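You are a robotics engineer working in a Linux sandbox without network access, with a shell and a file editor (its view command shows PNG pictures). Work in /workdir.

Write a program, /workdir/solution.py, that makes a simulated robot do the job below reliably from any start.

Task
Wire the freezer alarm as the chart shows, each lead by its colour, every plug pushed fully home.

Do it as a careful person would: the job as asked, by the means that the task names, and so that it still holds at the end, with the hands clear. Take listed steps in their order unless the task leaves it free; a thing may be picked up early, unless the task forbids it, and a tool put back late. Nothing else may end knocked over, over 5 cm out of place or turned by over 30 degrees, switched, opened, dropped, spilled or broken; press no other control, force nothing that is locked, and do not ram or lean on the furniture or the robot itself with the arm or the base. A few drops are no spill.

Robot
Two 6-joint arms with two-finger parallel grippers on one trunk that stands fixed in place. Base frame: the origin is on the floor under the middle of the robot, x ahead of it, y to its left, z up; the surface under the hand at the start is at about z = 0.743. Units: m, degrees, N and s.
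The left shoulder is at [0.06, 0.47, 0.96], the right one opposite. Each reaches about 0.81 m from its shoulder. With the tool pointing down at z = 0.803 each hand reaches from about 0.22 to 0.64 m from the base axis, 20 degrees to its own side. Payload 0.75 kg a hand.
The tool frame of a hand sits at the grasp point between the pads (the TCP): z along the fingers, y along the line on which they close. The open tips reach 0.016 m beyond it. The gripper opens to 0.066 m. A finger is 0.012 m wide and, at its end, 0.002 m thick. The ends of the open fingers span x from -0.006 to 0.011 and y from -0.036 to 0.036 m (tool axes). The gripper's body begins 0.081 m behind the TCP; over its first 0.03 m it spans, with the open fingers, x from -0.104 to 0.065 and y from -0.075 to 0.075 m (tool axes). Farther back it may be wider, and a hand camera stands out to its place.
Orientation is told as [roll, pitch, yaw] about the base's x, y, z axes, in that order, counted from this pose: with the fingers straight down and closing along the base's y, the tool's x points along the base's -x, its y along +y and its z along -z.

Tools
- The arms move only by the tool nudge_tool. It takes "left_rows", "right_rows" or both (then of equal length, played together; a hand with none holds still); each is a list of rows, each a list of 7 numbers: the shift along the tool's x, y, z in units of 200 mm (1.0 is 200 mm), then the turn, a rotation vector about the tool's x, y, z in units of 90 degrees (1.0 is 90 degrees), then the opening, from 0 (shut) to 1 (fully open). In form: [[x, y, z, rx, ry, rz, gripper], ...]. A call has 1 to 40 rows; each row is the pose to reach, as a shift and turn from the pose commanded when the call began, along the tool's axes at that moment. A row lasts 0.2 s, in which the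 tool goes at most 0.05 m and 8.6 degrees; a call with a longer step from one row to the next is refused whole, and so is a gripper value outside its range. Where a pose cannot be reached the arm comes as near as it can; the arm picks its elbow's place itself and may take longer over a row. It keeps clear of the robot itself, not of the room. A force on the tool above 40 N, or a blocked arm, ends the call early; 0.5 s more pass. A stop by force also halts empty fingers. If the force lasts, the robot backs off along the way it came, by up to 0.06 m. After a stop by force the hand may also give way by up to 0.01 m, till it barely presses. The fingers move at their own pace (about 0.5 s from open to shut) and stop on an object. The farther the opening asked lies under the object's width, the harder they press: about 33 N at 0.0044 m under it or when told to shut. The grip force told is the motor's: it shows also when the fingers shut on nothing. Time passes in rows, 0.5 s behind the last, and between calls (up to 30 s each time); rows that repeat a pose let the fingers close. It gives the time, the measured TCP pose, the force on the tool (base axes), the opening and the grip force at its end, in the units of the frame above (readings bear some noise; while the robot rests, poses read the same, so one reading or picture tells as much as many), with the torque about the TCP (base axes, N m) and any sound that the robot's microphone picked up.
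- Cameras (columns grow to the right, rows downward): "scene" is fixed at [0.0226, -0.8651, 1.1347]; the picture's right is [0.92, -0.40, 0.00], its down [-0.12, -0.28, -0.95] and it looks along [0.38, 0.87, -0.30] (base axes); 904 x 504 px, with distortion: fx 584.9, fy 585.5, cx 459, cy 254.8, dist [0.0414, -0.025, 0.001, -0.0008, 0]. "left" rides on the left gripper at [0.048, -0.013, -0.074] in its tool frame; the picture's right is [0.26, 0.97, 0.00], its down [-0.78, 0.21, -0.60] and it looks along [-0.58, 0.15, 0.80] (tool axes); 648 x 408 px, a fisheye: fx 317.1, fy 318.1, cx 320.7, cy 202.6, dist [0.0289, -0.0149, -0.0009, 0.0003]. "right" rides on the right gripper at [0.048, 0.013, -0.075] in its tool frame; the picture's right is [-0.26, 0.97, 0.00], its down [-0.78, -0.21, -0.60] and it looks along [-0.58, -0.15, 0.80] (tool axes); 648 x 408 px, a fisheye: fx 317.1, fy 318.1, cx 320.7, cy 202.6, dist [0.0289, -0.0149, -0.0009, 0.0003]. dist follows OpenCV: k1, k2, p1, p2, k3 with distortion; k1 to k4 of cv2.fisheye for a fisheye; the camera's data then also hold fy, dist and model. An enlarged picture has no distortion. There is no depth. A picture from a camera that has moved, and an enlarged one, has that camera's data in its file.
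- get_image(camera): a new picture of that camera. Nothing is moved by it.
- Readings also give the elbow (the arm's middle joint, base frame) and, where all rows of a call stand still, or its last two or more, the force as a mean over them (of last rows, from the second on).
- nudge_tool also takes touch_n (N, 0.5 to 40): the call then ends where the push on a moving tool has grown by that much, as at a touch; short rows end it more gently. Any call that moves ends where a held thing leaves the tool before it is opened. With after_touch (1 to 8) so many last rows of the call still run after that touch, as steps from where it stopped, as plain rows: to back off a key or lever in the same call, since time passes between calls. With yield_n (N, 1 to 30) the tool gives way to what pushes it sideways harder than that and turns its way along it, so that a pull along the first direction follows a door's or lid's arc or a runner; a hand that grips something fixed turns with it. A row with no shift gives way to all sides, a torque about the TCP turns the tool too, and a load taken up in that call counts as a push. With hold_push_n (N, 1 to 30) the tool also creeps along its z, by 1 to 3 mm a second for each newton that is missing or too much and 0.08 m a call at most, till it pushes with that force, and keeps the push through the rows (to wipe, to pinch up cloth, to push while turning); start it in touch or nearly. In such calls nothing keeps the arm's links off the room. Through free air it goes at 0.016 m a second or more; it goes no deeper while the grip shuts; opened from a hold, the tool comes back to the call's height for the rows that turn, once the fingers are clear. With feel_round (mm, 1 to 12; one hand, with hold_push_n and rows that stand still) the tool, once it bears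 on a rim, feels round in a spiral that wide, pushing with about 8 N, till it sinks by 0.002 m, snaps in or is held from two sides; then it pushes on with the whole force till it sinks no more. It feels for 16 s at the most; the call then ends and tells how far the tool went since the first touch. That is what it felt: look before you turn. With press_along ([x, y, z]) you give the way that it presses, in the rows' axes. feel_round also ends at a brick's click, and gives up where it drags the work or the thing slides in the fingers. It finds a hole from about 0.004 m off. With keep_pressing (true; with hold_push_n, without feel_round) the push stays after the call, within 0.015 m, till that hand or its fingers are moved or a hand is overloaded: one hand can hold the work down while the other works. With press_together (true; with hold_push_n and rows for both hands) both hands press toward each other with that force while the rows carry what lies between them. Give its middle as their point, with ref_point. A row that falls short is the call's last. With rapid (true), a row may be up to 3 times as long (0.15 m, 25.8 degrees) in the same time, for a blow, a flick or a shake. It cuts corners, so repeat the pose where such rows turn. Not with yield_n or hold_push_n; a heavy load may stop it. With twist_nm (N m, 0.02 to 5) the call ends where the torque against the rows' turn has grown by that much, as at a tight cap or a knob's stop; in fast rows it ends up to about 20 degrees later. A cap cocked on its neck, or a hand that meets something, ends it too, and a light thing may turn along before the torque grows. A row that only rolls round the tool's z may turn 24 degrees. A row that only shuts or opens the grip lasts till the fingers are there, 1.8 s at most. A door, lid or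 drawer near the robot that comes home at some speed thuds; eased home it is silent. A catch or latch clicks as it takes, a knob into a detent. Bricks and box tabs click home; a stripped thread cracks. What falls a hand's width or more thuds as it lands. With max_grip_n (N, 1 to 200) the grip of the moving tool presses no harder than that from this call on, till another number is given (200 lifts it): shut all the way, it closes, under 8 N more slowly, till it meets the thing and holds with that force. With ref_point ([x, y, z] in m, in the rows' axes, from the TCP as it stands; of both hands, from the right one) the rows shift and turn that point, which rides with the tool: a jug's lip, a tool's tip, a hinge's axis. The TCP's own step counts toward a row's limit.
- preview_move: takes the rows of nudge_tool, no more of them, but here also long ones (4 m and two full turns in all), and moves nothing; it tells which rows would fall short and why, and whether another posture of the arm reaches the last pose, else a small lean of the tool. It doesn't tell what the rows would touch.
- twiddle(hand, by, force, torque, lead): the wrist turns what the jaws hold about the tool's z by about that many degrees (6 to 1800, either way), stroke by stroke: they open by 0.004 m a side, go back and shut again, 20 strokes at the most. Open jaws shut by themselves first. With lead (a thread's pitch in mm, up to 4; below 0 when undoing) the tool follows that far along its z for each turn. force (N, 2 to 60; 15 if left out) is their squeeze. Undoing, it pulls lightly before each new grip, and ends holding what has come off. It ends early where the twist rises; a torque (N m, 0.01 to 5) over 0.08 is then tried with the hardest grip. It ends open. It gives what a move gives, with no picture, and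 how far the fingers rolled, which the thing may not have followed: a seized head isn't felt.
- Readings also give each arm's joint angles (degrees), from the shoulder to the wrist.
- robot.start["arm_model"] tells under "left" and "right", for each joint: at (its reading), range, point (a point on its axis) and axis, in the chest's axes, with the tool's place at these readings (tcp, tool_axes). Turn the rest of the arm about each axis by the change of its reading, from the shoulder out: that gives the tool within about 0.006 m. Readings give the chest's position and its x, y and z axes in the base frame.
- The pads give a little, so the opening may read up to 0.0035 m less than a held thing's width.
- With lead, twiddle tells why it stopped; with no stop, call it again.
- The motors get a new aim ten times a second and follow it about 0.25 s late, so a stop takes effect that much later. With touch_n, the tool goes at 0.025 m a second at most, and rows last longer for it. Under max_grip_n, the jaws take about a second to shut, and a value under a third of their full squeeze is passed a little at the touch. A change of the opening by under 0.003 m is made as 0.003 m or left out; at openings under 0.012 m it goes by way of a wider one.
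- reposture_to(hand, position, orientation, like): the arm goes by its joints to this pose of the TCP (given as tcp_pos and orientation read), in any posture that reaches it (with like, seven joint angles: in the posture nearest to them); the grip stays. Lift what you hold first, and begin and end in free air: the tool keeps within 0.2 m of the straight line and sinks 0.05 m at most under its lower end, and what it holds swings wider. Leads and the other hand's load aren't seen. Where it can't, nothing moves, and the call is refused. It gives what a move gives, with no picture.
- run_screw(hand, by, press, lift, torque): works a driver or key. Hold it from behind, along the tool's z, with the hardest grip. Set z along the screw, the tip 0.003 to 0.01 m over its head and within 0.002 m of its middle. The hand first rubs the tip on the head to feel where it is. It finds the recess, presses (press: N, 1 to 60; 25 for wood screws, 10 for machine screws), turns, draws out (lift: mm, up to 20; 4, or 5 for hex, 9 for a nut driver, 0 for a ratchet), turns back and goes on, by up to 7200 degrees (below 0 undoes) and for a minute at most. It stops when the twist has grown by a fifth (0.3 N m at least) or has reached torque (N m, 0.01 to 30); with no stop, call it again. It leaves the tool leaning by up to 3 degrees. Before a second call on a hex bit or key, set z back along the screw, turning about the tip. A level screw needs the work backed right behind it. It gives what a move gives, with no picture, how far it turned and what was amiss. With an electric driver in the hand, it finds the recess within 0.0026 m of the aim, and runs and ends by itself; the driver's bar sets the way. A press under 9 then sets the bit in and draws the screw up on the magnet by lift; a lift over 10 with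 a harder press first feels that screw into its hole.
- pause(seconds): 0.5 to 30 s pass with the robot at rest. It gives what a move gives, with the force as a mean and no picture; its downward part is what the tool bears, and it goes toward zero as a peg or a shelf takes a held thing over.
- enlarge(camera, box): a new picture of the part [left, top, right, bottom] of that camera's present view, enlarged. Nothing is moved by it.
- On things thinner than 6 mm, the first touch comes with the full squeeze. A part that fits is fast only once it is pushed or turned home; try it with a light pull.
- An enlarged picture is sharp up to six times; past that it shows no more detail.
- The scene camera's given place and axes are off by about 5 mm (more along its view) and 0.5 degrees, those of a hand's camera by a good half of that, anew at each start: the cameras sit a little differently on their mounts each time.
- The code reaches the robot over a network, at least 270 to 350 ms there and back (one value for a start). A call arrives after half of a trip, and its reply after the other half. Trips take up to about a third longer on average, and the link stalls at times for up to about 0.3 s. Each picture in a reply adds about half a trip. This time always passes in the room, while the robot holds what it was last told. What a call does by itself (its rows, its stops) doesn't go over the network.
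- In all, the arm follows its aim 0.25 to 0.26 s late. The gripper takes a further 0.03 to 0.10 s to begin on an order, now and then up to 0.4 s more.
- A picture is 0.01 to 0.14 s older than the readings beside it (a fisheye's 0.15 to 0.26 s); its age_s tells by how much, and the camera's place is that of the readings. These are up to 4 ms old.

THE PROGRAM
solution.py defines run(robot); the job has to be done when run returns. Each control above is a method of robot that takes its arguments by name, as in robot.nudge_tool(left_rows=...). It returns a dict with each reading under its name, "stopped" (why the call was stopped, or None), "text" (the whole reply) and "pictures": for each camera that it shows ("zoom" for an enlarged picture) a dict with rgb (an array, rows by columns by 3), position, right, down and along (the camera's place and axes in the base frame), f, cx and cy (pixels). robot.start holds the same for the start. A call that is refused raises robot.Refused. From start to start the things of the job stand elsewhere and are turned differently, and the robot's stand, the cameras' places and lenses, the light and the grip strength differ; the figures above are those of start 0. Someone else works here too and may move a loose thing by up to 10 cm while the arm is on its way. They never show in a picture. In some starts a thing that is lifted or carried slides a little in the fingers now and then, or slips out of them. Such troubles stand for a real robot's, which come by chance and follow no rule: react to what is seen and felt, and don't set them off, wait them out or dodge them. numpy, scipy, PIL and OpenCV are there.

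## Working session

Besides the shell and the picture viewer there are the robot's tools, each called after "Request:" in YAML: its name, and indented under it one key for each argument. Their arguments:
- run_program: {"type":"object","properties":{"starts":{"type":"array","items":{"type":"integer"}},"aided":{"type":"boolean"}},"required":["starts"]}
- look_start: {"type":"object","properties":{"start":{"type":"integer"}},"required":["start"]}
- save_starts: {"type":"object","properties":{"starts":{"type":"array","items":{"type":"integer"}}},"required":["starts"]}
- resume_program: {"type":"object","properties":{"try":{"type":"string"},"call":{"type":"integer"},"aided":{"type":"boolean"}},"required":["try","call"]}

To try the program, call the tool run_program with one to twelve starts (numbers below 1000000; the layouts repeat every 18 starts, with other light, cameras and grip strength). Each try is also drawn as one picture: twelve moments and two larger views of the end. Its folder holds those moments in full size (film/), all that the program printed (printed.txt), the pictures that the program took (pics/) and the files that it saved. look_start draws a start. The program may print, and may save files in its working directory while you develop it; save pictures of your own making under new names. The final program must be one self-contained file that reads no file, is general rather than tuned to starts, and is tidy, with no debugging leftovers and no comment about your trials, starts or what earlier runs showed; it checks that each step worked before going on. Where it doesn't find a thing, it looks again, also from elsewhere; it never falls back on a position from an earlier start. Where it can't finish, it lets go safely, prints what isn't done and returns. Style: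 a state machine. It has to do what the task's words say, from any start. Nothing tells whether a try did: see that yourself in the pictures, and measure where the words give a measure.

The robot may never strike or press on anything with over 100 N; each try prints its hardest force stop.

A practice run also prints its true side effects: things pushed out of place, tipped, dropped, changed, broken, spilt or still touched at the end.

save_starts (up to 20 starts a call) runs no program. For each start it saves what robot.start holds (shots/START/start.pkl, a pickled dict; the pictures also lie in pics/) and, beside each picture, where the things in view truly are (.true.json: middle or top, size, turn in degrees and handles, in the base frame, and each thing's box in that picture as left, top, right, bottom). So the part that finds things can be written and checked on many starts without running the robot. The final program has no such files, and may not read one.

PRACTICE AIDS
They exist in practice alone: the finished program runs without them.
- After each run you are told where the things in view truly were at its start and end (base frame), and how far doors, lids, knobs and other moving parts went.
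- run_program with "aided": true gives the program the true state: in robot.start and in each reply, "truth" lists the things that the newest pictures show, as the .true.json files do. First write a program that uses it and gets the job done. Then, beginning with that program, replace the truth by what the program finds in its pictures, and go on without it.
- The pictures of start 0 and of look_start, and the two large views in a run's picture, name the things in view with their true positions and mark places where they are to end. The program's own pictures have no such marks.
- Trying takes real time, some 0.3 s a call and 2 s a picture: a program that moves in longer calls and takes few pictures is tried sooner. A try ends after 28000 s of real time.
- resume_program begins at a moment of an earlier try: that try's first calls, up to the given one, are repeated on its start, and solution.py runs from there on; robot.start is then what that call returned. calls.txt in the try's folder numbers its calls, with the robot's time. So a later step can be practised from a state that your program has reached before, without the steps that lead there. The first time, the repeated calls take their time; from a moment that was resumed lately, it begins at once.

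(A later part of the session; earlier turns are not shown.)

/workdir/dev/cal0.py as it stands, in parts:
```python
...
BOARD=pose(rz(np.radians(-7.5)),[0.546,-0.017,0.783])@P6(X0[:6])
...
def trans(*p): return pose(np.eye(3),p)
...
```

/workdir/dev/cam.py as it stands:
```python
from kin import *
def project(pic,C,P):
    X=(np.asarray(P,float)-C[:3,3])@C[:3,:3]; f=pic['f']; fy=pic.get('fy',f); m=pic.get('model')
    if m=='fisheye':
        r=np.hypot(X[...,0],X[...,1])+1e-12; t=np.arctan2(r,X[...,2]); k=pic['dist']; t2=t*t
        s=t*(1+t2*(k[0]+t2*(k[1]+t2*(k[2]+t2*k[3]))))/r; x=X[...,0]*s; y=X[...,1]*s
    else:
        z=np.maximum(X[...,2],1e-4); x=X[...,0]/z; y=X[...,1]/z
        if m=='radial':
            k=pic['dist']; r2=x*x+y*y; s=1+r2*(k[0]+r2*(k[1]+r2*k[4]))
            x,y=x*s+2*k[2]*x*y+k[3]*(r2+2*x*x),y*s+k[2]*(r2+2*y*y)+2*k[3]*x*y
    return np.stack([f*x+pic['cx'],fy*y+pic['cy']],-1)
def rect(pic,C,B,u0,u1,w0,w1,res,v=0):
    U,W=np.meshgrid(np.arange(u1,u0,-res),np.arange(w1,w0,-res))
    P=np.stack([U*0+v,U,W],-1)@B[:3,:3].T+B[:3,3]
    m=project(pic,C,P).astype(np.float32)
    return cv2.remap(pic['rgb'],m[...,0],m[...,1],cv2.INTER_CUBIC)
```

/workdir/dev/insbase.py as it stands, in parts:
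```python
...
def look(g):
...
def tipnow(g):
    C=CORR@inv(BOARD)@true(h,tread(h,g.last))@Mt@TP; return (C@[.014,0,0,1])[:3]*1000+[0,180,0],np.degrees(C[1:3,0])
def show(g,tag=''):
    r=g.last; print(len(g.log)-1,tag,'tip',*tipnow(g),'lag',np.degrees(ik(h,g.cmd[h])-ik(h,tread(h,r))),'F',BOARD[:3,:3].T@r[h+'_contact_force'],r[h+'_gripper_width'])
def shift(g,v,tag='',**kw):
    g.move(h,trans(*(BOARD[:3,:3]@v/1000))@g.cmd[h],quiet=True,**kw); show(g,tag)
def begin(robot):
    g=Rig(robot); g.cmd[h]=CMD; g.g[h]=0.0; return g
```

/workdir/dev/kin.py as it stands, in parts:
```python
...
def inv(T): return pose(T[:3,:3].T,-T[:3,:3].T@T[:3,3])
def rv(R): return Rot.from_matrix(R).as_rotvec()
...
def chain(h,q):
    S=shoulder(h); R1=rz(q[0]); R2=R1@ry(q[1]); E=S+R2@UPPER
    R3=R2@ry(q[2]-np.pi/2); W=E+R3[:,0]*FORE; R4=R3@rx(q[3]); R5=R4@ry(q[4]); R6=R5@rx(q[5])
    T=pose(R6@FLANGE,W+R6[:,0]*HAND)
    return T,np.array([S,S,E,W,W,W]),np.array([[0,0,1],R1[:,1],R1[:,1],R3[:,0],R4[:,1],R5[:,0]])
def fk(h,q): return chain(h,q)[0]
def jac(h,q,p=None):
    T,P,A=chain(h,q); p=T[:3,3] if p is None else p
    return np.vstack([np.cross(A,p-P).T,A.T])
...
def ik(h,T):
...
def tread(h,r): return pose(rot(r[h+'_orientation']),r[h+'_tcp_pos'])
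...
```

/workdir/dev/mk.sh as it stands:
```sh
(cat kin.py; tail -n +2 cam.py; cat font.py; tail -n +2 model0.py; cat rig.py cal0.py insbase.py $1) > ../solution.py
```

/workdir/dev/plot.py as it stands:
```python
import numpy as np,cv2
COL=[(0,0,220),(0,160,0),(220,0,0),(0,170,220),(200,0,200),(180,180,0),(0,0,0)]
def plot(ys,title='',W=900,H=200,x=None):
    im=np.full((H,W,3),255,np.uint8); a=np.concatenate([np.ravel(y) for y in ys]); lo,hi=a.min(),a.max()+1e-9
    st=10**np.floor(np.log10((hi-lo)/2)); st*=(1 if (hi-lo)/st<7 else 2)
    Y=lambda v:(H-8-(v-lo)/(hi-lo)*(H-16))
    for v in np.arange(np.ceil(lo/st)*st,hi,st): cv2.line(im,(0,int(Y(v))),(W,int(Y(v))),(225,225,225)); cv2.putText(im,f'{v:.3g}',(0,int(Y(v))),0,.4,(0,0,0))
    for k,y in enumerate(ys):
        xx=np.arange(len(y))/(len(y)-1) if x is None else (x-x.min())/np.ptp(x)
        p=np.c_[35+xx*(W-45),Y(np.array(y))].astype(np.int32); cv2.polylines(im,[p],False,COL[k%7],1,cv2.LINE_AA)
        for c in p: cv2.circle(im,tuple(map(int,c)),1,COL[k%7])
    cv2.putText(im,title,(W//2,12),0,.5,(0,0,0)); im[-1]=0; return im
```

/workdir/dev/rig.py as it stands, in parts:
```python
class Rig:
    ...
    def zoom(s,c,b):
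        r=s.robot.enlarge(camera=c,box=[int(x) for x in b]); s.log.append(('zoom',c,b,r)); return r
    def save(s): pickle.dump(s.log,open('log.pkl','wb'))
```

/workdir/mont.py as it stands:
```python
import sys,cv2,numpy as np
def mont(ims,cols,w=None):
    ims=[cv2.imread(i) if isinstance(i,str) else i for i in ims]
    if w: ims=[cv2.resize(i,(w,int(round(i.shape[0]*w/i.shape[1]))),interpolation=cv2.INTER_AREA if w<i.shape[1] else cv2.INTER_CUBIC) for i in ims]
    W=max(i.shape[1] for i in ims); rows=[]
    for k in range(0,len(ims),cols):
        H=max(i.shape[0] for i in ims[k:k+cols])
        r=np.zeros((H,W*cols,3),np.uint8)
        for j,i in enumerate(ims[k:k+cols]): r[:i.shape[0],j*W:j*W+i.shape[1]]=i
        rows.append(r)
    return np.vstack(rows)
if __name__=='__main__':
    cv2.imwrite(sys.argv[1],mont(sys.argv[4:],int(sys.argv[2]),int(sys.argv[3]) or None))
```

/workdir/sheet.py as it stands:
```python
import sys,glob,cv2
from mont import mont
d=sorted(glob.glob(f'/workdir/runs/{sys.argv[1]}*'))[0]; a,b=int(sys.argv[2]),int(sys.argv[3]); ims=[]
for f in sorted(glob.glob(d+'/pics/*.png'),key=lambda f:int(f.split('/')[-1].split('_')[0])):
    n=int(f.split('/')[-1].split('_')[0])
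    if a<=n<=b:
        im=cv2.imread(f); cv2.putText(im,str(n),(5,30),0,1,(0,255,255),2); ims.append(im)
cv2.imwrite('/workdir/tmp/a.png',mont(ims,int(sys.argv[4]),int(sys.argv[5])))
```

Request:
resume_program:
  try: "007_start0"
  call: 31

```text
start 0: the program ran to its end; ended at 77 s after 31 calls; force stops 0; side effects: fa green lead b is still touched; picture: runs/008_start0/film.png
truly, at the start (base frame, m): green lead middle [0.351, -0.156, 0.746]; green plug middle [0.368, 0.098, 0.749], turned -4.0 degrees; green plug middle [0.334, -0.409, 0.749], turned 176.0 degrees; yellow lead middle [0.437, 0.157, 0.746]; yellow plug middle [0.468, 0.369, 0.749], turned -8.0 degrees; yellow plug middle [0.406, -0.055, 0.749], turned 172.0 degrees; purple lead middle [0.46, -0.188, 0.746]; purple plug middle [0.478, 0.065, 0.749], turned -4.0 degrees; purple plug middle [0.444, -0.441, 0.749], turned 176.0 degrees; orange lead middle [0.351, 0.079, 0.746]; orange plug middle [0.426, 0.373, 0.749], turned -14.0 degrees; orange plug middle [0.276, -0.216, 0.749], turned 166.0 degrees; red lead middle [0.463, -0.021, 0.746]; red plug middle [0.522, 0.224, 0.749], turned -14.0 degrees; red plug middle [0.403, -0.266, 0.749], turned 166.0 degrees
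truly, at the end (base frame, m): green lead middle [0.359, -0.049, 0.756]; green plug middle [0.392, 0.176, 0.749], turned -18.0 degrees; green plug middle [0.495, -0.18, 0.791], turned -96.0 degrees; yellow lead middle [0.437, 0.157, 0.746]; yellow plug middle [0.468, 0.369, 0.749], turned -8.0 degrees; yellow plug middle [0.406, -0.055, 0.749], turned 172.0 degrees; purple lead middle [0.46, -0.188, 0.746]; purple plug middle [0.478, 0.065, 0.749], turned -4.0 degrees; purple plug middle [0.444, -0.441, 0.749], turned 176.0 degrees; orange lead middle [0.344, 0.081, 0.746]; orange plug middle [0.426, 0.373, 0.749], turned -14.0 degrees; orange plug middle [0.274, -0.213, 0.749], turned -180.0 degrees; red lead middle [0.463, -0.021, 0.746]; red plug middle [0.522, 0.224, 0.749], turned -14.0 degrees; red plug middle [0.403, -0.266, 0.749], turned 166.0 degrees; wiring chart middle [0.819, -0.045, 0.924], turned -98.0 degrees
nhand [-11.69   0.84  25.54] [29.13 -0.41] 259 0.18
10  tip [0.49 0.52 5.13] [-0.88  1.28] lag [-0.1  -0.4  -0.27 -0.38  0.17  0.26] F [-2.05 -2.16 -2.5 ] 0.0115
11  tip [1.35 0.7  5.74] [-0.93  1.28] lag [-0.21 -0.22 -0.46 -0.35  0.18  0.04] F [-3.78 -2.88 -1.3 ] 0.0115
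  LOOK tip [1.33 1.1  5.95] pred [1.04 1.04 5.78] dir [-0.76  0.18] inhand [-11.38   0.91  25.14] [29.53 -0.43] 238 0.18
13  tip [1.3  2.08 6.83] [-0.95  0.14] lag [-0.41  0.01 -0.64 -0.57  0.23 -0.11] F [-7.9  -7.11  0.2 ] 0.0115
14  tip [1.38 3.74 7.65] [-0.91  0.04] lag [-0.68  0.16 -0.67 -0.84  0.09 -0.09] F [-10.48  -7.42   0.7 ] 0.0115
  LOOK tip [1.46 3.73 7.49] pred [1.72 3.73 7.85] dir [-0.56  0.27] inhand [-11.5    0.88  25.29] [29.35 -0.41] 243 0.17
16  tip [1.16 4.51 7.48] [-0.7   0.22] lag [-0.92  0.31 -0.84 -0.94 -0.02 -0.22] F [-12.17  -9.24   1.2 ] 0.0115
17  tip [1.53 6.28 7.1 ] [-0.5   0.11] lag [-1.15  0.28 -0.81 -1.1  -0.05 -0.13] F [-14.21  -9.08   1.1 ] 0.0115
  LOOK tip [1.66 6.2  7.38] pred [1.6  6.15 7.4 ] dir [-0.42  0.51] inhand [-11.68   0.79  25.51] [28.96 -0.47] 241 0.18
19  tip [1.71 7.32 6.4 ] [-0.42  0.42] lag [-1.43  0.28 -0.9  -1.11 -0.18 -0.31] F [-15.82  -8.27   2.4 ] 0.0115
20  tip [1.71 7.89 6.12] [-0.32  0.32] lag [-1.61  0.4  -1.15 -1.15 -0.14 -0.4 ] F [-15.6  -10.06   2.9 ] 0.0115
  LOOK tip [1.86 8.19 6.59] pred [2.18 8.03 6.31] dir [-0.06  0.73] inhand [-11.87   0.77  25.74] [28.6  -0.43] 255 0.2
22  tip [1.74 9.77 5.5 ] [0.01 0.66] lag [-1.87  0.34 -1.2  -1.21 -0.11 -0.44] F [-17.33  -9.06   3.7 ] 0.0115
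23  tip [ 1.83 11.36  4.72] [0.16 0.55] lag [-2.14  0.27 -1.2  -1.27 -0.21 -0.49] F [-19.37  -9.71   4.2 ] 0.0115
  LOOK tip [ 1.45 11.49  4.83] pred [ 1.59 11.62  4.88] dir [ 0.41 -0.09] inhand [-11.61   0.82  25.42] [29.1  -0.51] 276 0.18
25  tip [ 1.37 11.66  4.45] [ 0.36 -0.25] lag [-2.3   0.37 -1.32 -1.53 -0.36 -0.34] F [-20.6  -11.17   5.2 ] 0.0115
26  tip [ 1.19 13.    3.58] [ 0.46 -0.36] lag [-2.57  0.36 -1.46 -1.53 -0.34 -0.54] F [-20.77 -11.39   5.  ] 0.0115
  LOOK tip [ 1.65 13.34  3.69] pred [ 1.55 13.29  3.65] dir [ 0.46 -0.37] inhand [-11.68   0.78  25.49] [28.96 -0.55] 264 0.16
28  tip [ 1.39 14.35  2.74] [ 0.55 -0.44] lag [-2.79  0.35 -1.6  -1.55 -0.26 -0.6 ] F [-22.03 -11.04   4.9 ] 0.0115
29  tip [ 1.58 14.98  1.96] [ 0.6  -0.55] lag [-2.98  0.35 -1.74 -1.54 -0.32 -0.74] F [-23.57 -11.63   5.8 ] 0.0115
  LOOK tip [ 1.37 15.38  2.38] pred [ 1.53 15.28  2.41] dir [ 0.65 -0.81] inhand [-11.49   0.8   25.25] [29.26 -0.67] 247 0.16
```

```bash
cd /workdir; head -14 runs/008_start0/printed.txt; ls runs/008_start0/pics | tr '\n' ' '; python3 sheet.py 008 0 200 4 480
```

```text
  LOOK tip [-9.29  1.06 -5.72] pred [-9.37  0.8  -5.31] dir [-1.17  1.3 ] inhand [-11.55   0.86  25.38] [29.55 -0.49] 338 0.16
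2  tip [-13.28  -0.19  -8.86] [-1.3   1.01] lag [ 0.25 -0.86  0.4  -0.42  0.29  0.07] F [ 5.22  4.26 -4.6 ] 0.0115
3  tip [-11.98  -0.42  -8.07] [-1.    0.98] lag [-0.1  -0.4  -0.28 -0.17  0.27 -0.18] F [-1.22 -1.56 -2.4 ] 0.0115
4  tip [-10.52  -1.57  -6.65] [-0.86  0.42] lag [-0.06 -1.12 -0.26 -0.34  0.31  0.16] F [ 0.2   0.02 -5.2 ] 0.0115
5  tip [-7.88  0.21 -0.24] [-0.83  0.39] lag [-0.12 -1.15 -0.24 -0.32  0.23  0.17] F [-0.12  0.19 -5.  ] 0.0115
  LOOK tip [-7.68  0.37 -0.21] pred [-7.64  0.44 -0.27] dir [-0.47  0.28] inhand [-11.65   0.86  25.5 ] [29.39 -0.44] 312 0.17
7  tip [-4.73  0.61  1.58] [-0.65  0.44] lag [-0.14 -0.95 -0.3  -0.31  0.32  0.03] F [ 0.02 -0.2  -5.5 ] 0.0115
8  tip [-1.94  0.1   3.54] [-0.71  0.64] lag [-0.15 -0.56 -0.27 -0.35  0.07  0.13] F [-1.   -0.93 -3.  ] 0.0115
  LOOK tip [-1.73  0.11  3.45] pred [-1.56  0.17  3.39] dir [-0.82  1.11] inhand [-11.69   0.84  25.54] [29.13 -0.41] 259 0.18
10  tip [0.49 0.52 5.13] [-0.88  1.28] lag [-0.1  -0.4  -0.27 -0.38  0.17  0.26] F [-2.05 -2.16 -2.5 ] 0.0115
11  tip [1.35 0.7  5.74] [-0.93  1.28] lag [-0.21 -0.22 -0.46 -0.35  0.18  0.04] F [-3.78 -2.88 -1.3 ] 0.0115
  LOOK tip [1.33 1.1  5.95] pred [1.04 1.04 5.78] dir [-0.76  0.18] inhand [-11.38   0.91  25.14] [29.53 -0.43] 238 0.18
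13  tip [1.3  2.08 6.83] [-0.95  0.14] lag [-0.41  0.01 -0.64 -0.57  0.23 -0.11] F [-7.9  -7.11  0.2 ] 0.0115
14  tip [1.38 3.74 7.65] [-0.91  0.04] lag [-0.68  0.16 -0.67 -0.84  0.09 -0.09] F [-10.48  -7.42   0.7 ] 0.0115
039_zoom.json 039_zoom.png 045_zoom.json 045_zoom.png 049_zoom.json 049_zoom.png 052_zoom.json 052_zoom.png 056_zoom.json 056_zoom.png 060_zoom.json 060_zoom.png 064_zoom.json 064_zoom.png 067_zoom.json 067_zoom.png 071_zoom.json 071_zoom.png 074_zoom.json 074_zoom.png 076_zoom.json 076_zoom.png 
```

View /workdir/tmp/a.png

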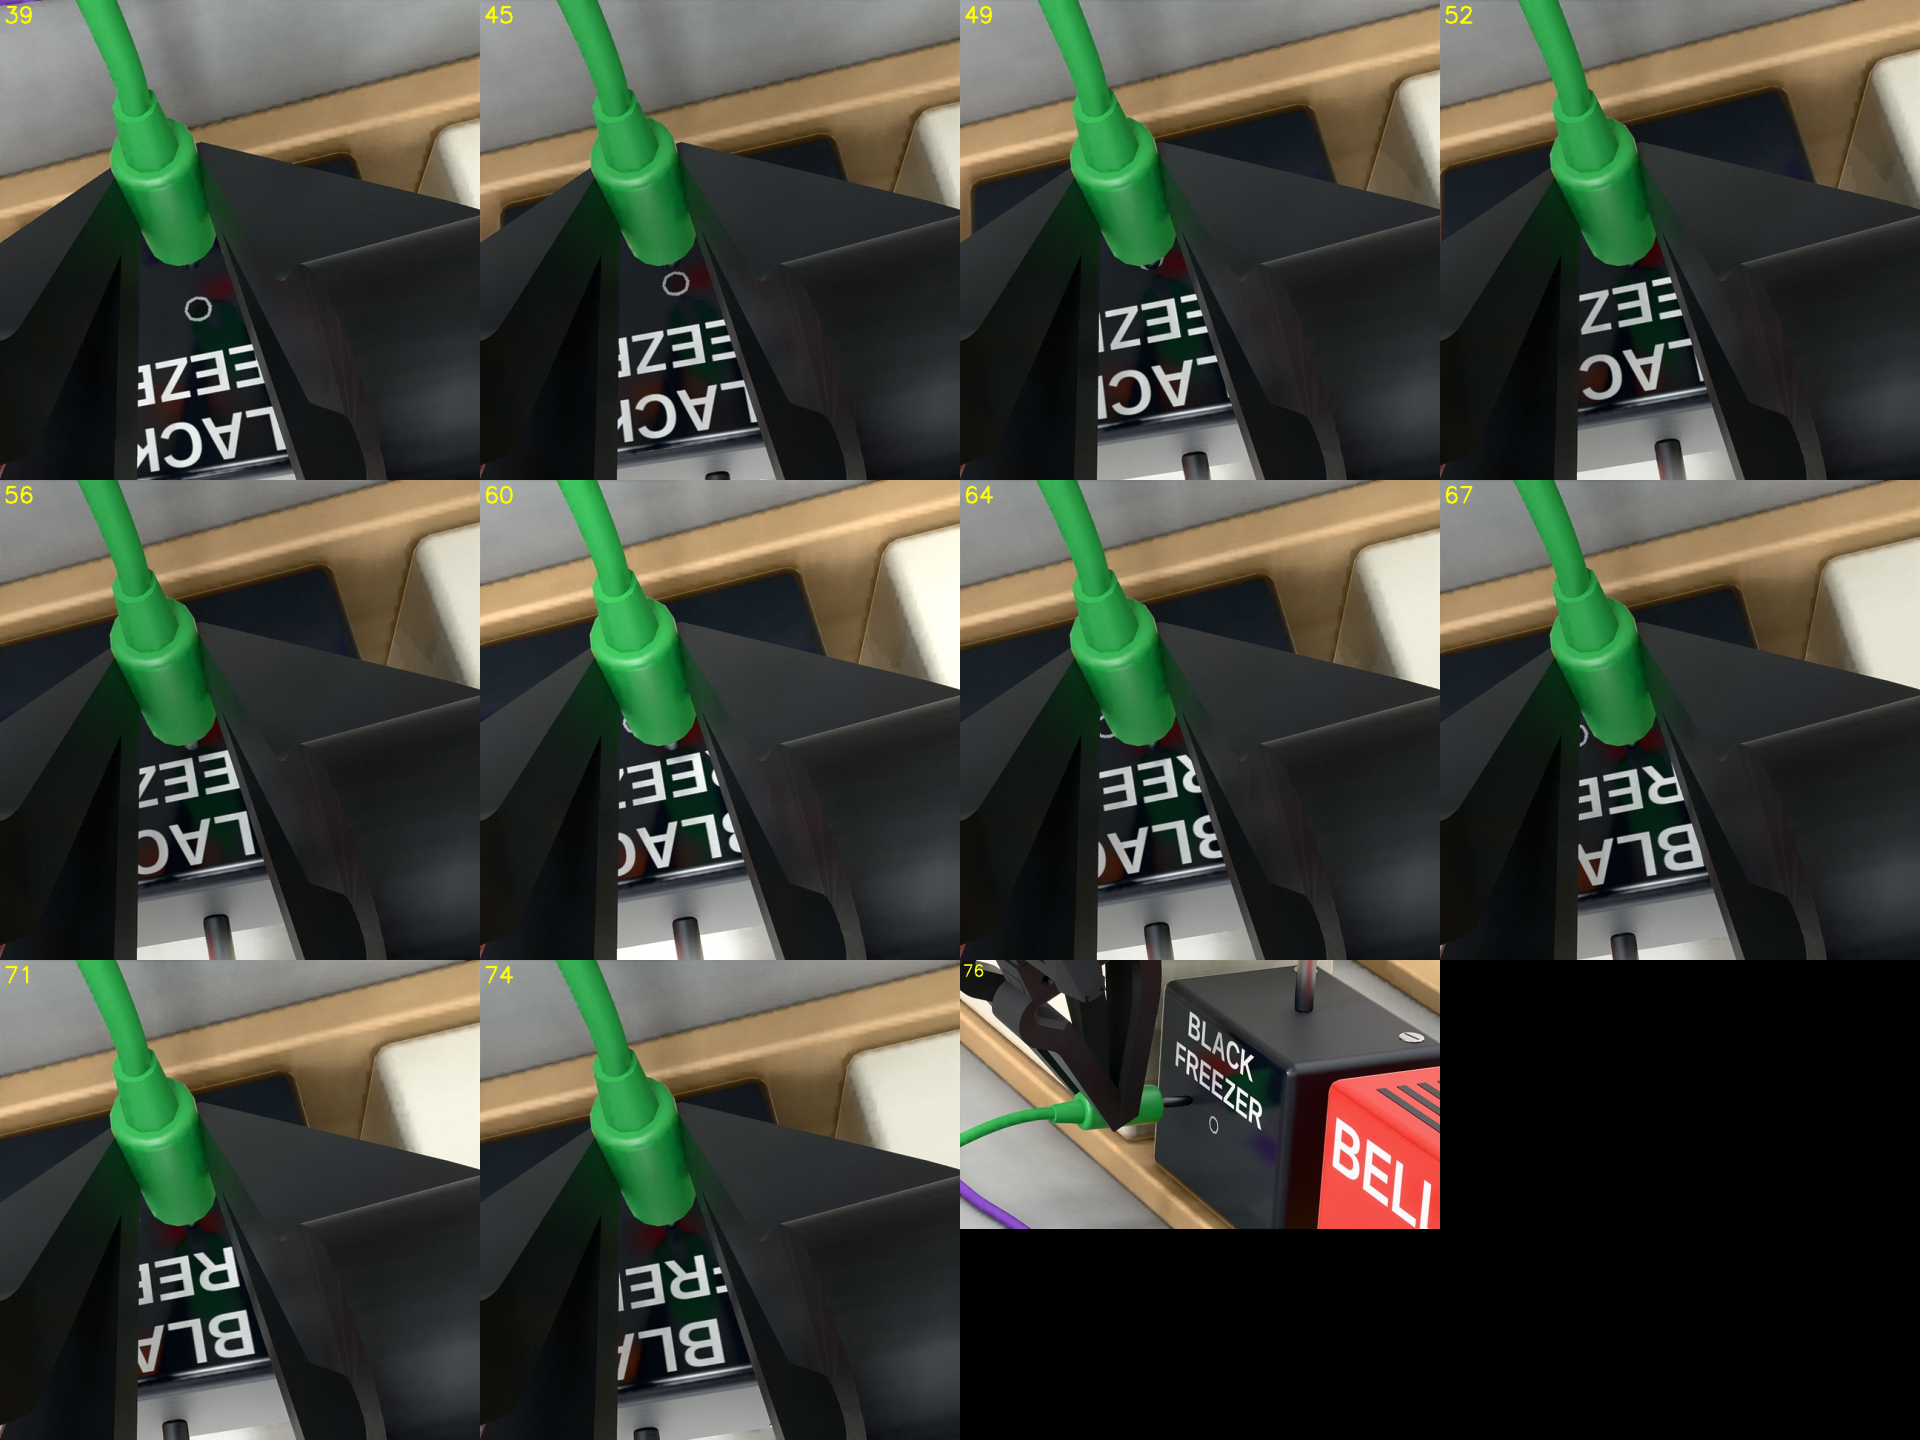

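```bash
cd /workdir/dev; cat > p7.py <<'E'
from kin import *
from plot import plot
np.set_printoptions(precision=2,suppress=True,linewidth=200)
L=pickle.load(open('../runs/008_start0/log.pkl','rb')); h='right'
A=[];B=[]
for e in L:
    if e[0]=='move':
        r=e[3]; q=ik(h,tread(h,r)); tau=-jac(h,q).T@np.r_[r[h+'_contact_force'],r[h+'_torque']]; lag=ik(h,e[2])-q; A.append(lag);B.append(tau); print(np.degrees(q),np.degrees(lag),tau)
A=np.array(A);B=np.array(B)
for j in range(6): c=np.polyfit(A[:,j],B[:,j],1); print(j,c,np.std(B[:,j]-np.polyval(c,A[:,j])))
print(r['text'])
E
python3 p7.py; cat e5.py; cat ../runs/006_start0/printed.txt | cut -c1-200 | head -30
```

```text
[ 42.75  32.83 102.57 -43.69  31.65  88.49] [ 0.25 -0.86  0.4  -0.42  0.29  0.07] [ 0.12 -1.08  1.35  0.14  0.95 -0.05]
[ 42.58  32.81 102.39 -43.41  31.72  87.68] [-0.1  -0.4  -0.28 -0.17  0.27 -0.18] [ 0.1  -1.41 -1.34 -0.14 -0.27  0.05]
[ 42.28  32.79 101.7  -41.68  32.59  85.28] [-0.06 -1.12 -0.26 -0.34  0.31  0.16] [-0.07 -2.45 -1.31 -0.13  0.04  0.1 ]
[ 42.17  32.42 100.74 -40.33  33.6   83.49] [-0.12 -1.15 -0.24 -0.32  0.23  0.17] [-0.25 -2.31 -1.24 -0.18  0.13  0.07]
[ 41.88  32.45 100.29 -40.02  33.56  83.  ] [-0.14 -0.95 -0.3  -0.31  0.32  0.03] [-0.07 -2.59 -1.46 -0.21  0.07  0.06]
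[ 41.61  32.4  100.01 -40.01  33.61  82.72] [-0.15 -0.56 -0.27 -0.35  0.07  0.13] [-0.01 -1.7  -1.36 -0.19 -0.25  0.04]
[ 41.37  32.42  99.65 -39.78  33.54  82.18] [-0.1  -0.4  -0.27 -0.38  0.17  0.26] [ 0.09 -1.68 -1.81 -0.21 -0.5   0.06]
[ 41.28  32.43  99.48 -39.6   33.57  82.  ] [-0.21 -0.22 -0.46 -0.35  0.18  0.04] [-0.16 -1.31 -2.07 -0.34 -0.65  0.01]
[ 41.29  32.39  99.29 -39.17  33.56  81.74] [-0.41  0.01 -0.64 -0.57  0.23 -0.11] [ 0.07 -1.4  -3.78 -0.55 -1.51  0.03]
[ 41.36  32.43  98.95 -38.69  33.75  81.31] [-0.68  0.16 -0.67 -0.84  0.09 -0.09] [-0.65 -1.52 -4.43 -0.81 -1.71  0.02]
[ 41.41  32.47  98.75 -38.38  33.91  81.04] [-0.92  0.31 -0.84 -0.94 -0.02 -0.22] [-0.52 -1.57 -5.14 -0.89 -2.07  0.  ]
[ 41.45  32.7   98.35 -38.01  33.99  80.54] [-1.15  0.28 -0.81 -1.1  -0.05 -0.13] [-1.2  -1.8  -5.61 -1.1  -2.17 -0.05]
[ 41.54  32.9   98.07 -37.78  34.17  80.32] [-1.43  0.28 -0.9  -1.11 -0.18 -0.31] [-2.07 -1.27 -5.45 -1.22 -2.08 -0.03]
[ 41.53  32.97  97.94 -37.53  34.18  80.  ] [-1.61  0.4  -1.15 -1.15 -0.14 -0.4 ] [-1.35 -1.23 -5.76 -1.14 -2.4  -0.01]
[ 41.6   33.22  97.61 -37.26  34.2   79.64] [-1.87  0.34 -1.2  -1.21 -0.11 -0.44] [-2.32 -0.9  -5.68 -1.26 -2.3  -0.01]
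[ 41.69  33.49  97.21 -36.98  34.36  79.27] [-2.14  0.27 -1.2  -1.27 -0.21 -0.49] [-2.78 -0.94 -6.21 -1.44 -2.49 -0.01]
[ 41.66  33.6   96.95 -36.5   34.57  78.72] [-2.3   0.37 -1.32 -1.53 -0.36 -0.34] [-2.62 -0.75 -6.64 -1.48 -2.84 -0.03]
[ 41.74  33.81  96.7  -36.28  34.61  78.52] [-2.57  0.36 -1.46 -1.53 -0.34 -0.54] [-2.58 -0.94 -6.84 -1.52 -2.95 -0.05]
[ 41.78  34.02  96.45 -36.04  34.59  78.17] [-2.79  0.35 -1.6  -1.55 -0.26 -0.6 ] [-3.19 -1.08 -7.06 -1.62 -2.93 -0.02]
[ 41.79  34.22  96.19 -35.83  34.72  77.9 ] [-2.98  0.35 -1.74 -1.54 -0.32 -0.74] [-3.44 -0.92 -7.39 -1.73 -3.18 -0.04]
0 [67.56  0.12] 0.2555024499221786
1 [40.95 -1.37] 0.3389619644003176
2 [255.76  -0.57] 0.5935561522451677
3 [68.47  0.21] 0.12468666981315966
4 [281.79  -1.49] 0.49279375927089053
5 [6.01 0.03] 0.030395929369750267
time_s: 75.6
left_tcp_pos: [0.2686, 0.1068, 1.0837]
left_orientation: [0.8, 0.4, -0.2]
left_contact_force: [0.0, 0.4, -1.0]
left_torque: [-0.05, 0.04, -0.03]
left_gripper_width: 0.066
left_grasp_force: 0.1
left_joint angles: [60.1, 13.0, 0.0, 68.5, 0.0, 99.4, 59.9]
left_elbow: [0.1221, 0.361, 1.2392]
right_tcp_pos: [0.4858, -0.1787, 0.8035]
right_orientation: [2.7, -27.7, -9.6]
right_contact_force: [-24.8, -8.7, 5.8]
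right_torque: [-0.06, 0.06, -0.08]
right_gripper_width: 0.0115
right_grasp_force: 32.5
right_joint angles: [41.8, 34.2, 0.0, 96.1, -35.8, 34.8, 77.9]
right_elbow: [0.2221, -0.3251, 1.175]
right joints allow a turn about the tool's z of: [100.0, -250.0]
chest position: [-0.0004, 0.0001, 0.9599]
chest axes: [[1.0, 0.0, 0.0005], [0.0, 1.0, 0.0], [-0.0005, 0.0, 1.0]]
def run(robot):
    g=Rig(robot); h='right'
    g.move(h,g.cmd[h],hold=3)
    T0=pose(rot([0,-25,-8]),[0.46,-0.2,0.80]); g.move(h,T0); q0=ik(h,T0)
    tri=np.r_[np.arange(1,7),np.arange(5,-7,-1),np.arange(-5,1)]
    for j,s in enumerate([.1,.3,.2,.3,.2,.3]):
        for t in tri:
            q=q0.copy(); q[j]+=np.radians(s*t); g.move(h,fk(h,q),quiet=True,hold=0)
    for k in range(5): g.move(h,g.cmd[h],quiet=True,hold=4)
    for j in range(3):
        for t in tri:
            T=T0.copy(); T[j,3]+=t*.001*(1+(j==2)); g.move(h,T,quiet=True,hold=0)
    g.save()
1 cmd right [ 0.3277 -0.1294  1.006 ] [-0.7  0.5  0.2] -> [0.3279, -0.1294, 1.006] [-0.8, 0.4, 0.2] [0.2, 0.6, -0.2] 0.066 None 1.5 []
2 cmd right [ 0.46 -0.2   0.8 ] [  0. -25.  -8.] -> [0.4621, -0.1963, 0.8054] [0.9, -25.1, -8.6] [0.4, 0.8, 2.8] 0.066 None 4.3 []
```

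```bash
cd /workdir/dev; cat > p8.py <<'E'
from kin import *
from plot import plot
np.set_printoptions(precision=2,suppress=True,linewidth=200)
L=pickle.load(open('../runs/006_start0/log.pkl','rb')); h='right'
Q=[];C=[];W=[]
for e in L[2:]:
    r=e[3]; q=ik(h,tread(h,r)); Q.append(q);C.append(ik(h,e[2])); W.append(-jac(h,q).T@np.r_[r[h+'_contact_force'],r[h+'_torque']])
Q=np.degrees(Q);C=np.degrees(C);W=np.array(W)
cv2.imwrite('../tmp/a.png',np.vstack([plot([C[:,j]-C[0,j],Q[:,j]-C[0,j],C[:,j]-Q[:,j],W[:,j]*.4],f'j{j+1} cmd red, meas green, lag blue, tau*.4 yellow',W=1800,H=260) for j in range(6)]))
E
python3 p8.py
```

```text
(no output)
```

View /workdir/tmp/a.png

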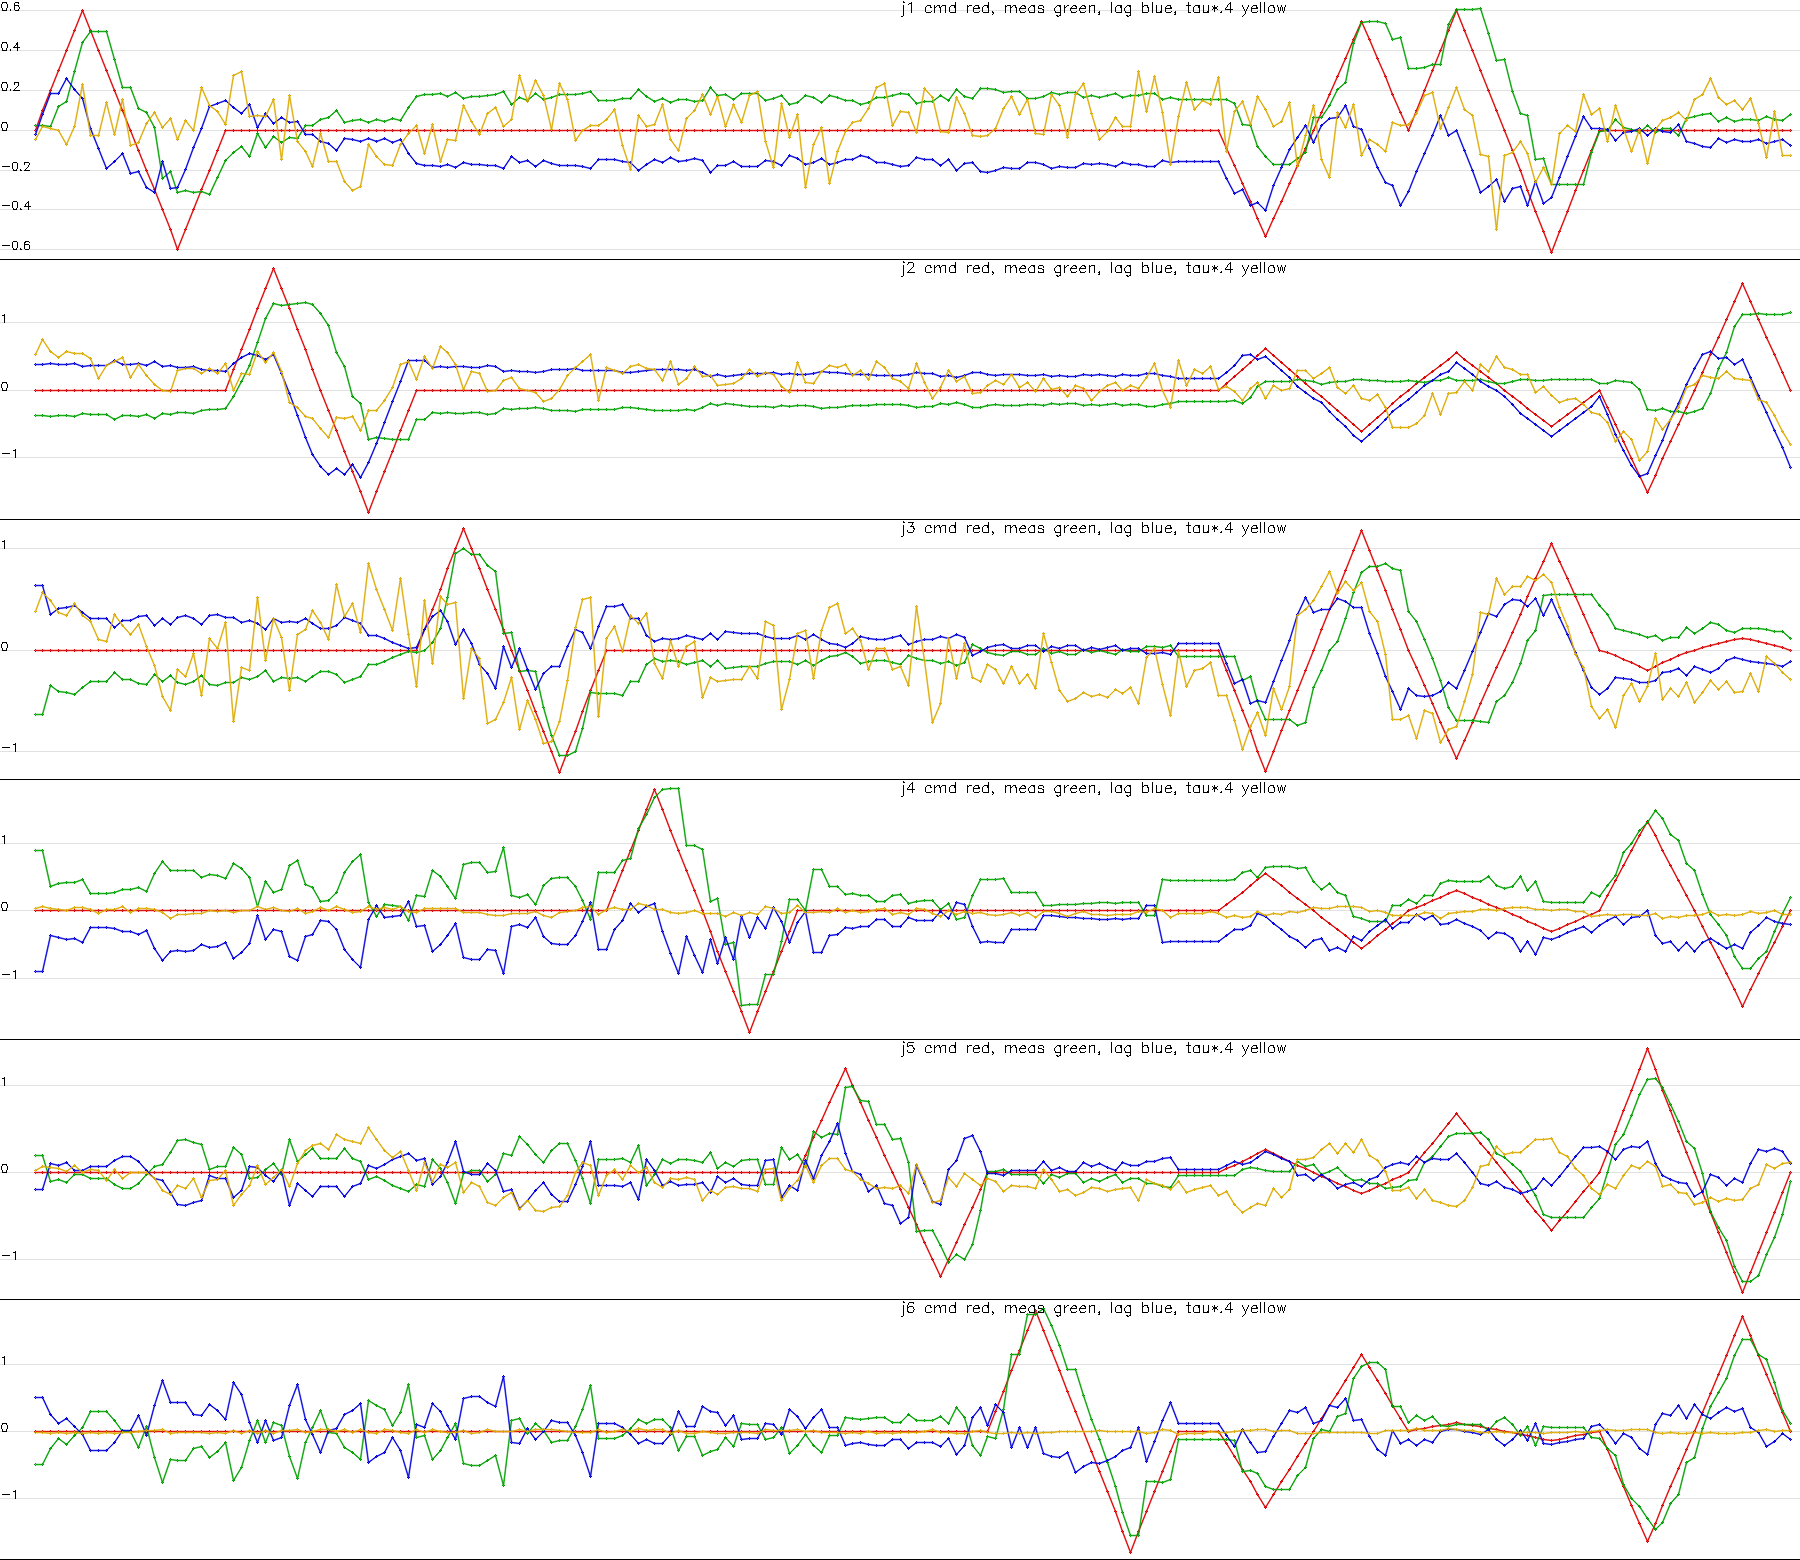

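```bash
cd /workdir/dev; cat >> insbase.py <<'E'
K=np.array([65,200,230,60,130,20.])
AX=BOARD[:3,0]
def path(g,Ts,tag='',**kw):
    rows=[]
    for T in Ts:
        D=inv(g.cmd[h])@T; rows.append([float(x) for x in list(D[:3,3]/.2)+list(np.degrees(rv(D[:3,:3]))/90)+[g.g[h]]])
    r=g.robot.nudge_tool(right_rows=rows,**kw); g.cmd[h]=T; g.last=r; g.log.append(('move',h,T,r))
    extra=[l for l in r['text'].split('\n') if not any(l.startswith(x) for x in ('left_','right_','chest','time_s')) and 'joints allow' not in l]
    show(g,tag)
    if extra: print(extra)
def runup(g,T):
    q=ik(h,T); J=jac(h,q); rate=np.linalg.solve(J,np.r_[AX,0,0,0]); Jw=jac(h,q,chain(h,q)[1][3])[:3,:3]
    pre=Jw@(-np.sign(rate[:3])*np.radians([.3,1.5,.8]))
    path(g,[trans(*(pre-AX*.012))@T]*3+[trans(*(-AX*s))@T for s in (.012,.009,.006,.004,.002,.001,0)],'run')
def aim(g,goal,n=3):
    for k in range(n):
        e=goal-tipnow(g)[0]
        if k and np.linalg.norm(e[1:])<.25: break
        runup(g,trans(*(BOARD[:3,:3]@e/1000))@g.cmd[h])
def loaded(T,F):
    q=ik(h,T); tip=(T@Mt@TP@[.014,0,0,1])[:3]
    return fk(h,q+jac(h,q,tip)[:3].T@(AX*F)/K)
E
cat > e8.py <<'E'
def run(robot):
    g=begin(robot); look(g)
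    aim(g,np.array([-8,0,0]),3); look(g)
    aim(g,np.array([-1,0,0]),3); look(g)
    for k in range(3): runup(g,g.cmd[h])
    print(repr(g.cmd[h].tolist()))
    for k in range(6): shift(g,[1,0,0],hold=0)
    look(g); T=g.cmd[h]
    for k,F in enumerate([0,0,2,4,7,10,13,16,20,24]):
        path(g,[loaded(trans(*(AX*.001*min(9,2*k+2)))@T,F)]*2,F)
        if k%3==0: look(g)
    g.zoom('scene',[540,280,630,340])
    g.save()
E
sh mk.sh e8.py
```

```text
(no output)
```

Request:
resume_program:
  try: "007_start0"
  call: 31

```text
start 0: the program ran to its end; ended at 87 s after 32 calls; force stops 0; side effects: fa green lead b is still touched; picture: runs/009_start0/film.png
truly, at the start (base frame, m): green lead middle [0.351, -0.156, 0.746]; green plug middle [0.368, 0.098, 0.749], turned -4.0 degrees; green plug middle [0.334, -0.409, 0.749], turned 176.0 degrees; yellow lead middle [0.437, 0.157, 0.746]; yellow plug middle [0.468, 0.369, 0.749], turned -8.0 degrees; yellow plug middle [0.406, -0.055, 0.749], turned 172.0 degrees; purple lead middle [0.46, -0.188, 0.746]; purple plug middle [0.478, 0.065, 0.749], turned -4.0 degrees; purple plug middle [0.444, -0.441, 0.749], turned 176.0 degrees; orange lead middle [0.351, 0.079, 0.746]; orange plug middle [0.426, 0.373, 0.749], turned -14.0 degrees; orange plug middle [0.276, -0.216, 0.749], turned 166.0 degrees; red lead middle [0.463, -0.021, 0.746]; red plug middle [0.522, 0.224, 0.749], turned -14.0 degrees; red plug middle [0.403, -0.266, 0.749], turned 166.0 degrees
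truly, at the end (base frame, m): green lead middle [0.367, -0.051, 0.755]; green plug middle [0.392, 0.176, 0.749], turned -18.0 degrees; green plug middle [0.507, -0.197, 0.788], turned -97.0 degrees; yellow lead middle [0.437, 0.157, 0.746]; yellow plug middle [0.468, 0.369, 0.749], turned -8.0 degrees; yellow plug middle [0.406, -0.055, 0.749], turned 172.0 degrees; purple lead middle [0.46, -0.188, 0.746]; purple plug middle [0.478, 0.065, 0.749], turned -4.0 degrees; purple plug middle [0.444, -0.441, 0.749], turned 176.0 degrees; orange lead middle [0.344, 0.081, 0.746]; orange plug middle [0.426, 0.373, 0.749], turned -14.0 degrees; orange plug middle [0.274, -0.213, 0.749], turned -180.0 degrees; red lead middle [0.463, -0.021, 0.746]; red plug middle [0.522, 0.224, 0.749], turned -14.0 degrees; red plug middle [0.403, -0.266, 0.749], turned 166.0 degrees; wiring chart middle [0.819, -0.045, 0.924], turned -98.0 degrees

11  tip [-0.5   0.51  0.2 ] [-1.16  1.47] lag [-0.25  0.45 -0.1  -0.5  -0.34  0.18] F [-5.3  -4.47  2.3 ] 0.0115
12  tip [ 0.8   0.55 -0.18] [-1.16  1.47] lag [-0.23  0.36 -0.04 -0.48 -0.31  0.18] F [-5.25 -5.68  1.4 ] 0.0115
13  tip [1.99 0.53 0.12] [-1.06  1.46] lag [-0.18  0.41 -0.04 -0.54 -0.27  0.37] F [-4.52 -5.89  1.8 ] 0.0115
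14  tip [ 2.3   0.2  -0.94] [-1.16  1.36] lag [-0.21  0.34 -0.14 -0.54 -0.23  0.19] F [-5.35 -4.88  2.3 ] 0.0115
15  tip [ 2.4   0.21 -0.94] [-1.16  1.36] lag [-0.3   0.43 -0.3  -0.44 -0.21  0.  ] F [-5.35 -6.49  2.1 ] 0.0115
16  tip [ 2.37  0.1  -1.02] [-1.16  1.25] lag [-0.36  0.52 -0.45 -0.56 -0.21  0.03] F [-7.64 -7.58  2.  ] 0.0115
  LOOK tip [ 2.69  0.42 -0.45] pred [ 2.95  0.17 -0.64] dir [-1.13  1.37] inhand [-11.63   0.85  25.46] [29.22 -0.4 ] 263 0.19
18 0 tip [ 2.38  0.29 -0.91] [-1.56  1.21] lag [-0.56  0.58 -0.46 -0.85 -0.61 -0.16] F [-12.36  -8.56   5.6 ] 0.0115
  LOOK tip [ 2.6   0.4  -0.46] pred [ 2.54  0.28 -0.69] dir [-1.55  1.01] inhand [-11.57   0.85  25.38] [29.31 -0.44] 264 0.2
20 0 tip [ 2.48  0.65 -0.93] [-1.73  0.93] lag [-0.75  0.67 -0.65 -0.87 -0.68 -0.44] F [-13.48 -10.1    7.1 ] 0.0115
21 2 tip [ 2.86  0.72 -2.44] [-1.83  0.63] lag [-1.41  0.53 -0.86 -1.42 -0.73 -0.36] F [-16.06 -10.42   6.4 ] 0.0115
22 4 tip [ 7.7  -0.15 -3.27] [-1.23  0.68] lag [-1.58  0.25 -0.84 -1.53 -0.38  0.51] F [-12.68  -5.88   2.9 ] 0.0115
  LOOK tip [ 6.74 -0.47  0.36] pred [ 6.96 -0.22  0.53] dir [-1.74  6.46] inhand [-11.79   0.75  23.06] [23.44 -1.19] 248 0.21
24 7 tip [ 8.16 -0.95  0.31] [-2.06  6.64] lag [-2.37  0.14 -1.04 -1.61 -0.32  0.13] F [-16.79  -7.69   4.1 ] 0.0115
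25 10 tip [ 8.26 -0.99  0.3 ] [-2.02  6.64] lag [-3.18  0.07 -1.31 -1.89 -0.22  0.15] F [-22.02  -9.43   3.9 ] 0.0115
26 13 tip [ 8.26 -1.05  0.41] [-2.12  6.64] lag [-4.06 -0.04 -1.48 -2.18 -0.34  0.06] F [-21.5   -6.25   1.8 ] 0.0115
  LOOK tip [ 8.55 -0.56  0.49] pred [ 8.52 -0.87  0.41] dir [-1.67  6.27] inhand [-11.72   0.83  23.26] [23.82 -0.77] 232 0.22
28 16 tip [ 8.46 -0.75  0.21] [-1.85  6.35] lag [-4.95 -0.2  -1.57 -2.47 -0.59 -0.02] F [-26.04  -7.91   2.3 ] 0.0115
29 20 tip [14.97 -1.31  3.71] [-1.59  6.74] lag [-5.4  -0.3  -1.26 -2.99 -0.28  1.02] F [-22.62  -2.05  -2.9 ] 0.012
['heard: snap']
30 24 tip [15.49 -1.3   3.61] [-1.91  6.86] lag [-6.55 -0.52 -1.47 -3.12 -0.3   0.45] F [-26.61   0.08  -1.1 ] 0.0115
  LOOK tip [15.2  -0.69 -0.07] pred [15.35 -0.97  0.16] dir [-1.11 -0.01] inhand [-10.32   1.02  24.77] [30.22 -0.11] 209 0.25
```

```bash
cd /workdir; head -22 runs/009_start0/printed.txt; python3 sheet.py 009 0 200 5 380
```

```text
  LOOK tip [-9.02  1.03 -5.77] pred [-9.12  0.76 -5.35] dir [-1.2   1.64] inhand [-11.72   0.82  25.6 ] [29.26 -0.48] 338 0.15
2 run tip [-8.98  0.55 -0.43] [-1.24  1.85] lag [-0.16  0.46 -0.44  0.02  0.1  -0.54] F [-3.79 -5.3   1.5 ] 0.0115
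3 run tip [-7.72  0.6   0.66] [-1.09  1.85] lag [-0.12  0.52 -0.38 -0.14  0.18 -0.25] F [-3.82 -4.19  1.9 ] 0.0115
4 run tip [-8.1  -0.29 -0.13] [-1.14  1.84] lag [-0.14  0.51 -0.38 -0.11  0.09 -0.3 ] F [-3.22 -5.03  2.2 ] 0.0115
  LOOK tip [-8.27  0.01  0.2 ] pred [-8.3   0.29  0.14] dir [-0.86  1.26] inhand [-11.54   0.89  25.36] [29.65 -0.44] 307 0.17
6 run tip [-1.63 -0.07 -0.21] [-0.91  1.3 ] lag [-0.19  0.52 -0.48 -0.01  0.13 -0.46] F [-4.96 -4.73  1.5 ] 0.0115
  LOOK tip [-1.59  0.28 -0.12] pred [-1.59  0.25  0.14] dir [-1.12  1.51] inhand [-11.51   0.88  25.34] [29.56 -0.45] 283 0.18
8 run tip [-0.54  1.37  0.36] [-1.06  1.59] lag [-0.15  0.43 -0.1  -0.36  0.08  0.06] F [-4.99 -5.34  1.1 ] 0.0115
9 run tip [-0.97  1.27 -0.2 ] [-1.16  1.47] lag [-0.27  0.28  0.14 -0.57 -0.4   0.25] F [-4.17 -4.64  1.8 ] 0.0115
10 run tip [-1.69  0.59 -0.11] [-1.16  1.48] lag [-0.28  0.42 -0.13 -0.44 -0.31  0.09] F [-4.59 -5.29  2.  ] 0.0115
[[-0.85372662, 0.16432594, 0.49411319, 0.48184601873572486], [0.1649647, 0.98537566, -0.04267852, -0.19320811153247425], [-0.4939003, 0.04507544, -0.86834941, 0.7979449462367212], [0.0, 0.0, 0.0, 1.0]]
11  tip [-0.5   0.51  0.2 ] [-1.16  1.47] lag [-0.25  0.45 -0.1  -0.5  -0.34  0.18] F [-5.3  -4.47  2.3 ] 0.0115
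12  tip [ 0.8   0.55 -0.18] [-1.16  1.47] lag [-0.23  0.36 -0.04 -0.48 -0.31  0.18] F [-5.25 -5.68  1.4 ] 0.0115
13  tip [1.99 0.53 0.12] [-1.06  1.46] lag [-0.18  0.41 -0.04 -0.54 -0.27  0.37] F [-4.52 -5.89  1.8 ] 0.0115
14  tip [ 2.3   0.2  -0.94] [-1.16  1.36] lag [-0.21  0.34 -0.14 -0.54 -0.23  0.19] F [-5.35 -4.88  2.3 ] 0.0115
15  tip [ 2.4   0.21 -0.94] [-1.16  1.36] lag [-0.3   0.43 -0.3  -0.44 -0.21  0.  ] F [-5.35 -6.49  2.1 ] 0.0115
16  tip [ 2.37  0.1  -1.02] [-1.16  1.25] lag [-0.36  0.52 -0.45 -0.56 -0.21  0.03] F [-7.64 -7.58  2.  ] 0.0115
  LOOK tip [ 2.69  0.42 -0.45] pred [ 2.95  0.17 -0.64] dir [-1.13  1.37] inhand [-11.63   0.85  25.46] [29.22 -0.4 ] 263 0.19
18 0 tip [ 2.38  0.29 -0.91] [-1.56  1.21] lag [-0.56  0.58 -0.46 -0.85 -0.61 -0.16] F [-12.36  -8.56   5.6 ] 0.0115
  LOOK tip [ 2.6   0.4  -0.46] pred [ 2.54  0.28 -0.69] dir [-1.55  1.01] inhand [-11.57   0.85  25.38] [29.31 -0.44] 264 0.2
20 0 tip [ 2.48  0.65 -0.93] [-1.73  0.93] lag [-0.75  0.67 -0.65 -0.87 -0.68 -0.44] F [-13.48 -10.1    7.1 ] 0.0115
21 2 tip [ 2.86  0.72 -2.44] [-1.83  0.63] lag [-1.41  0.53 -0.86 -1.42 -0.73 -0.36] F [-16.06 -10.42   6.4 ] 0.0115
```

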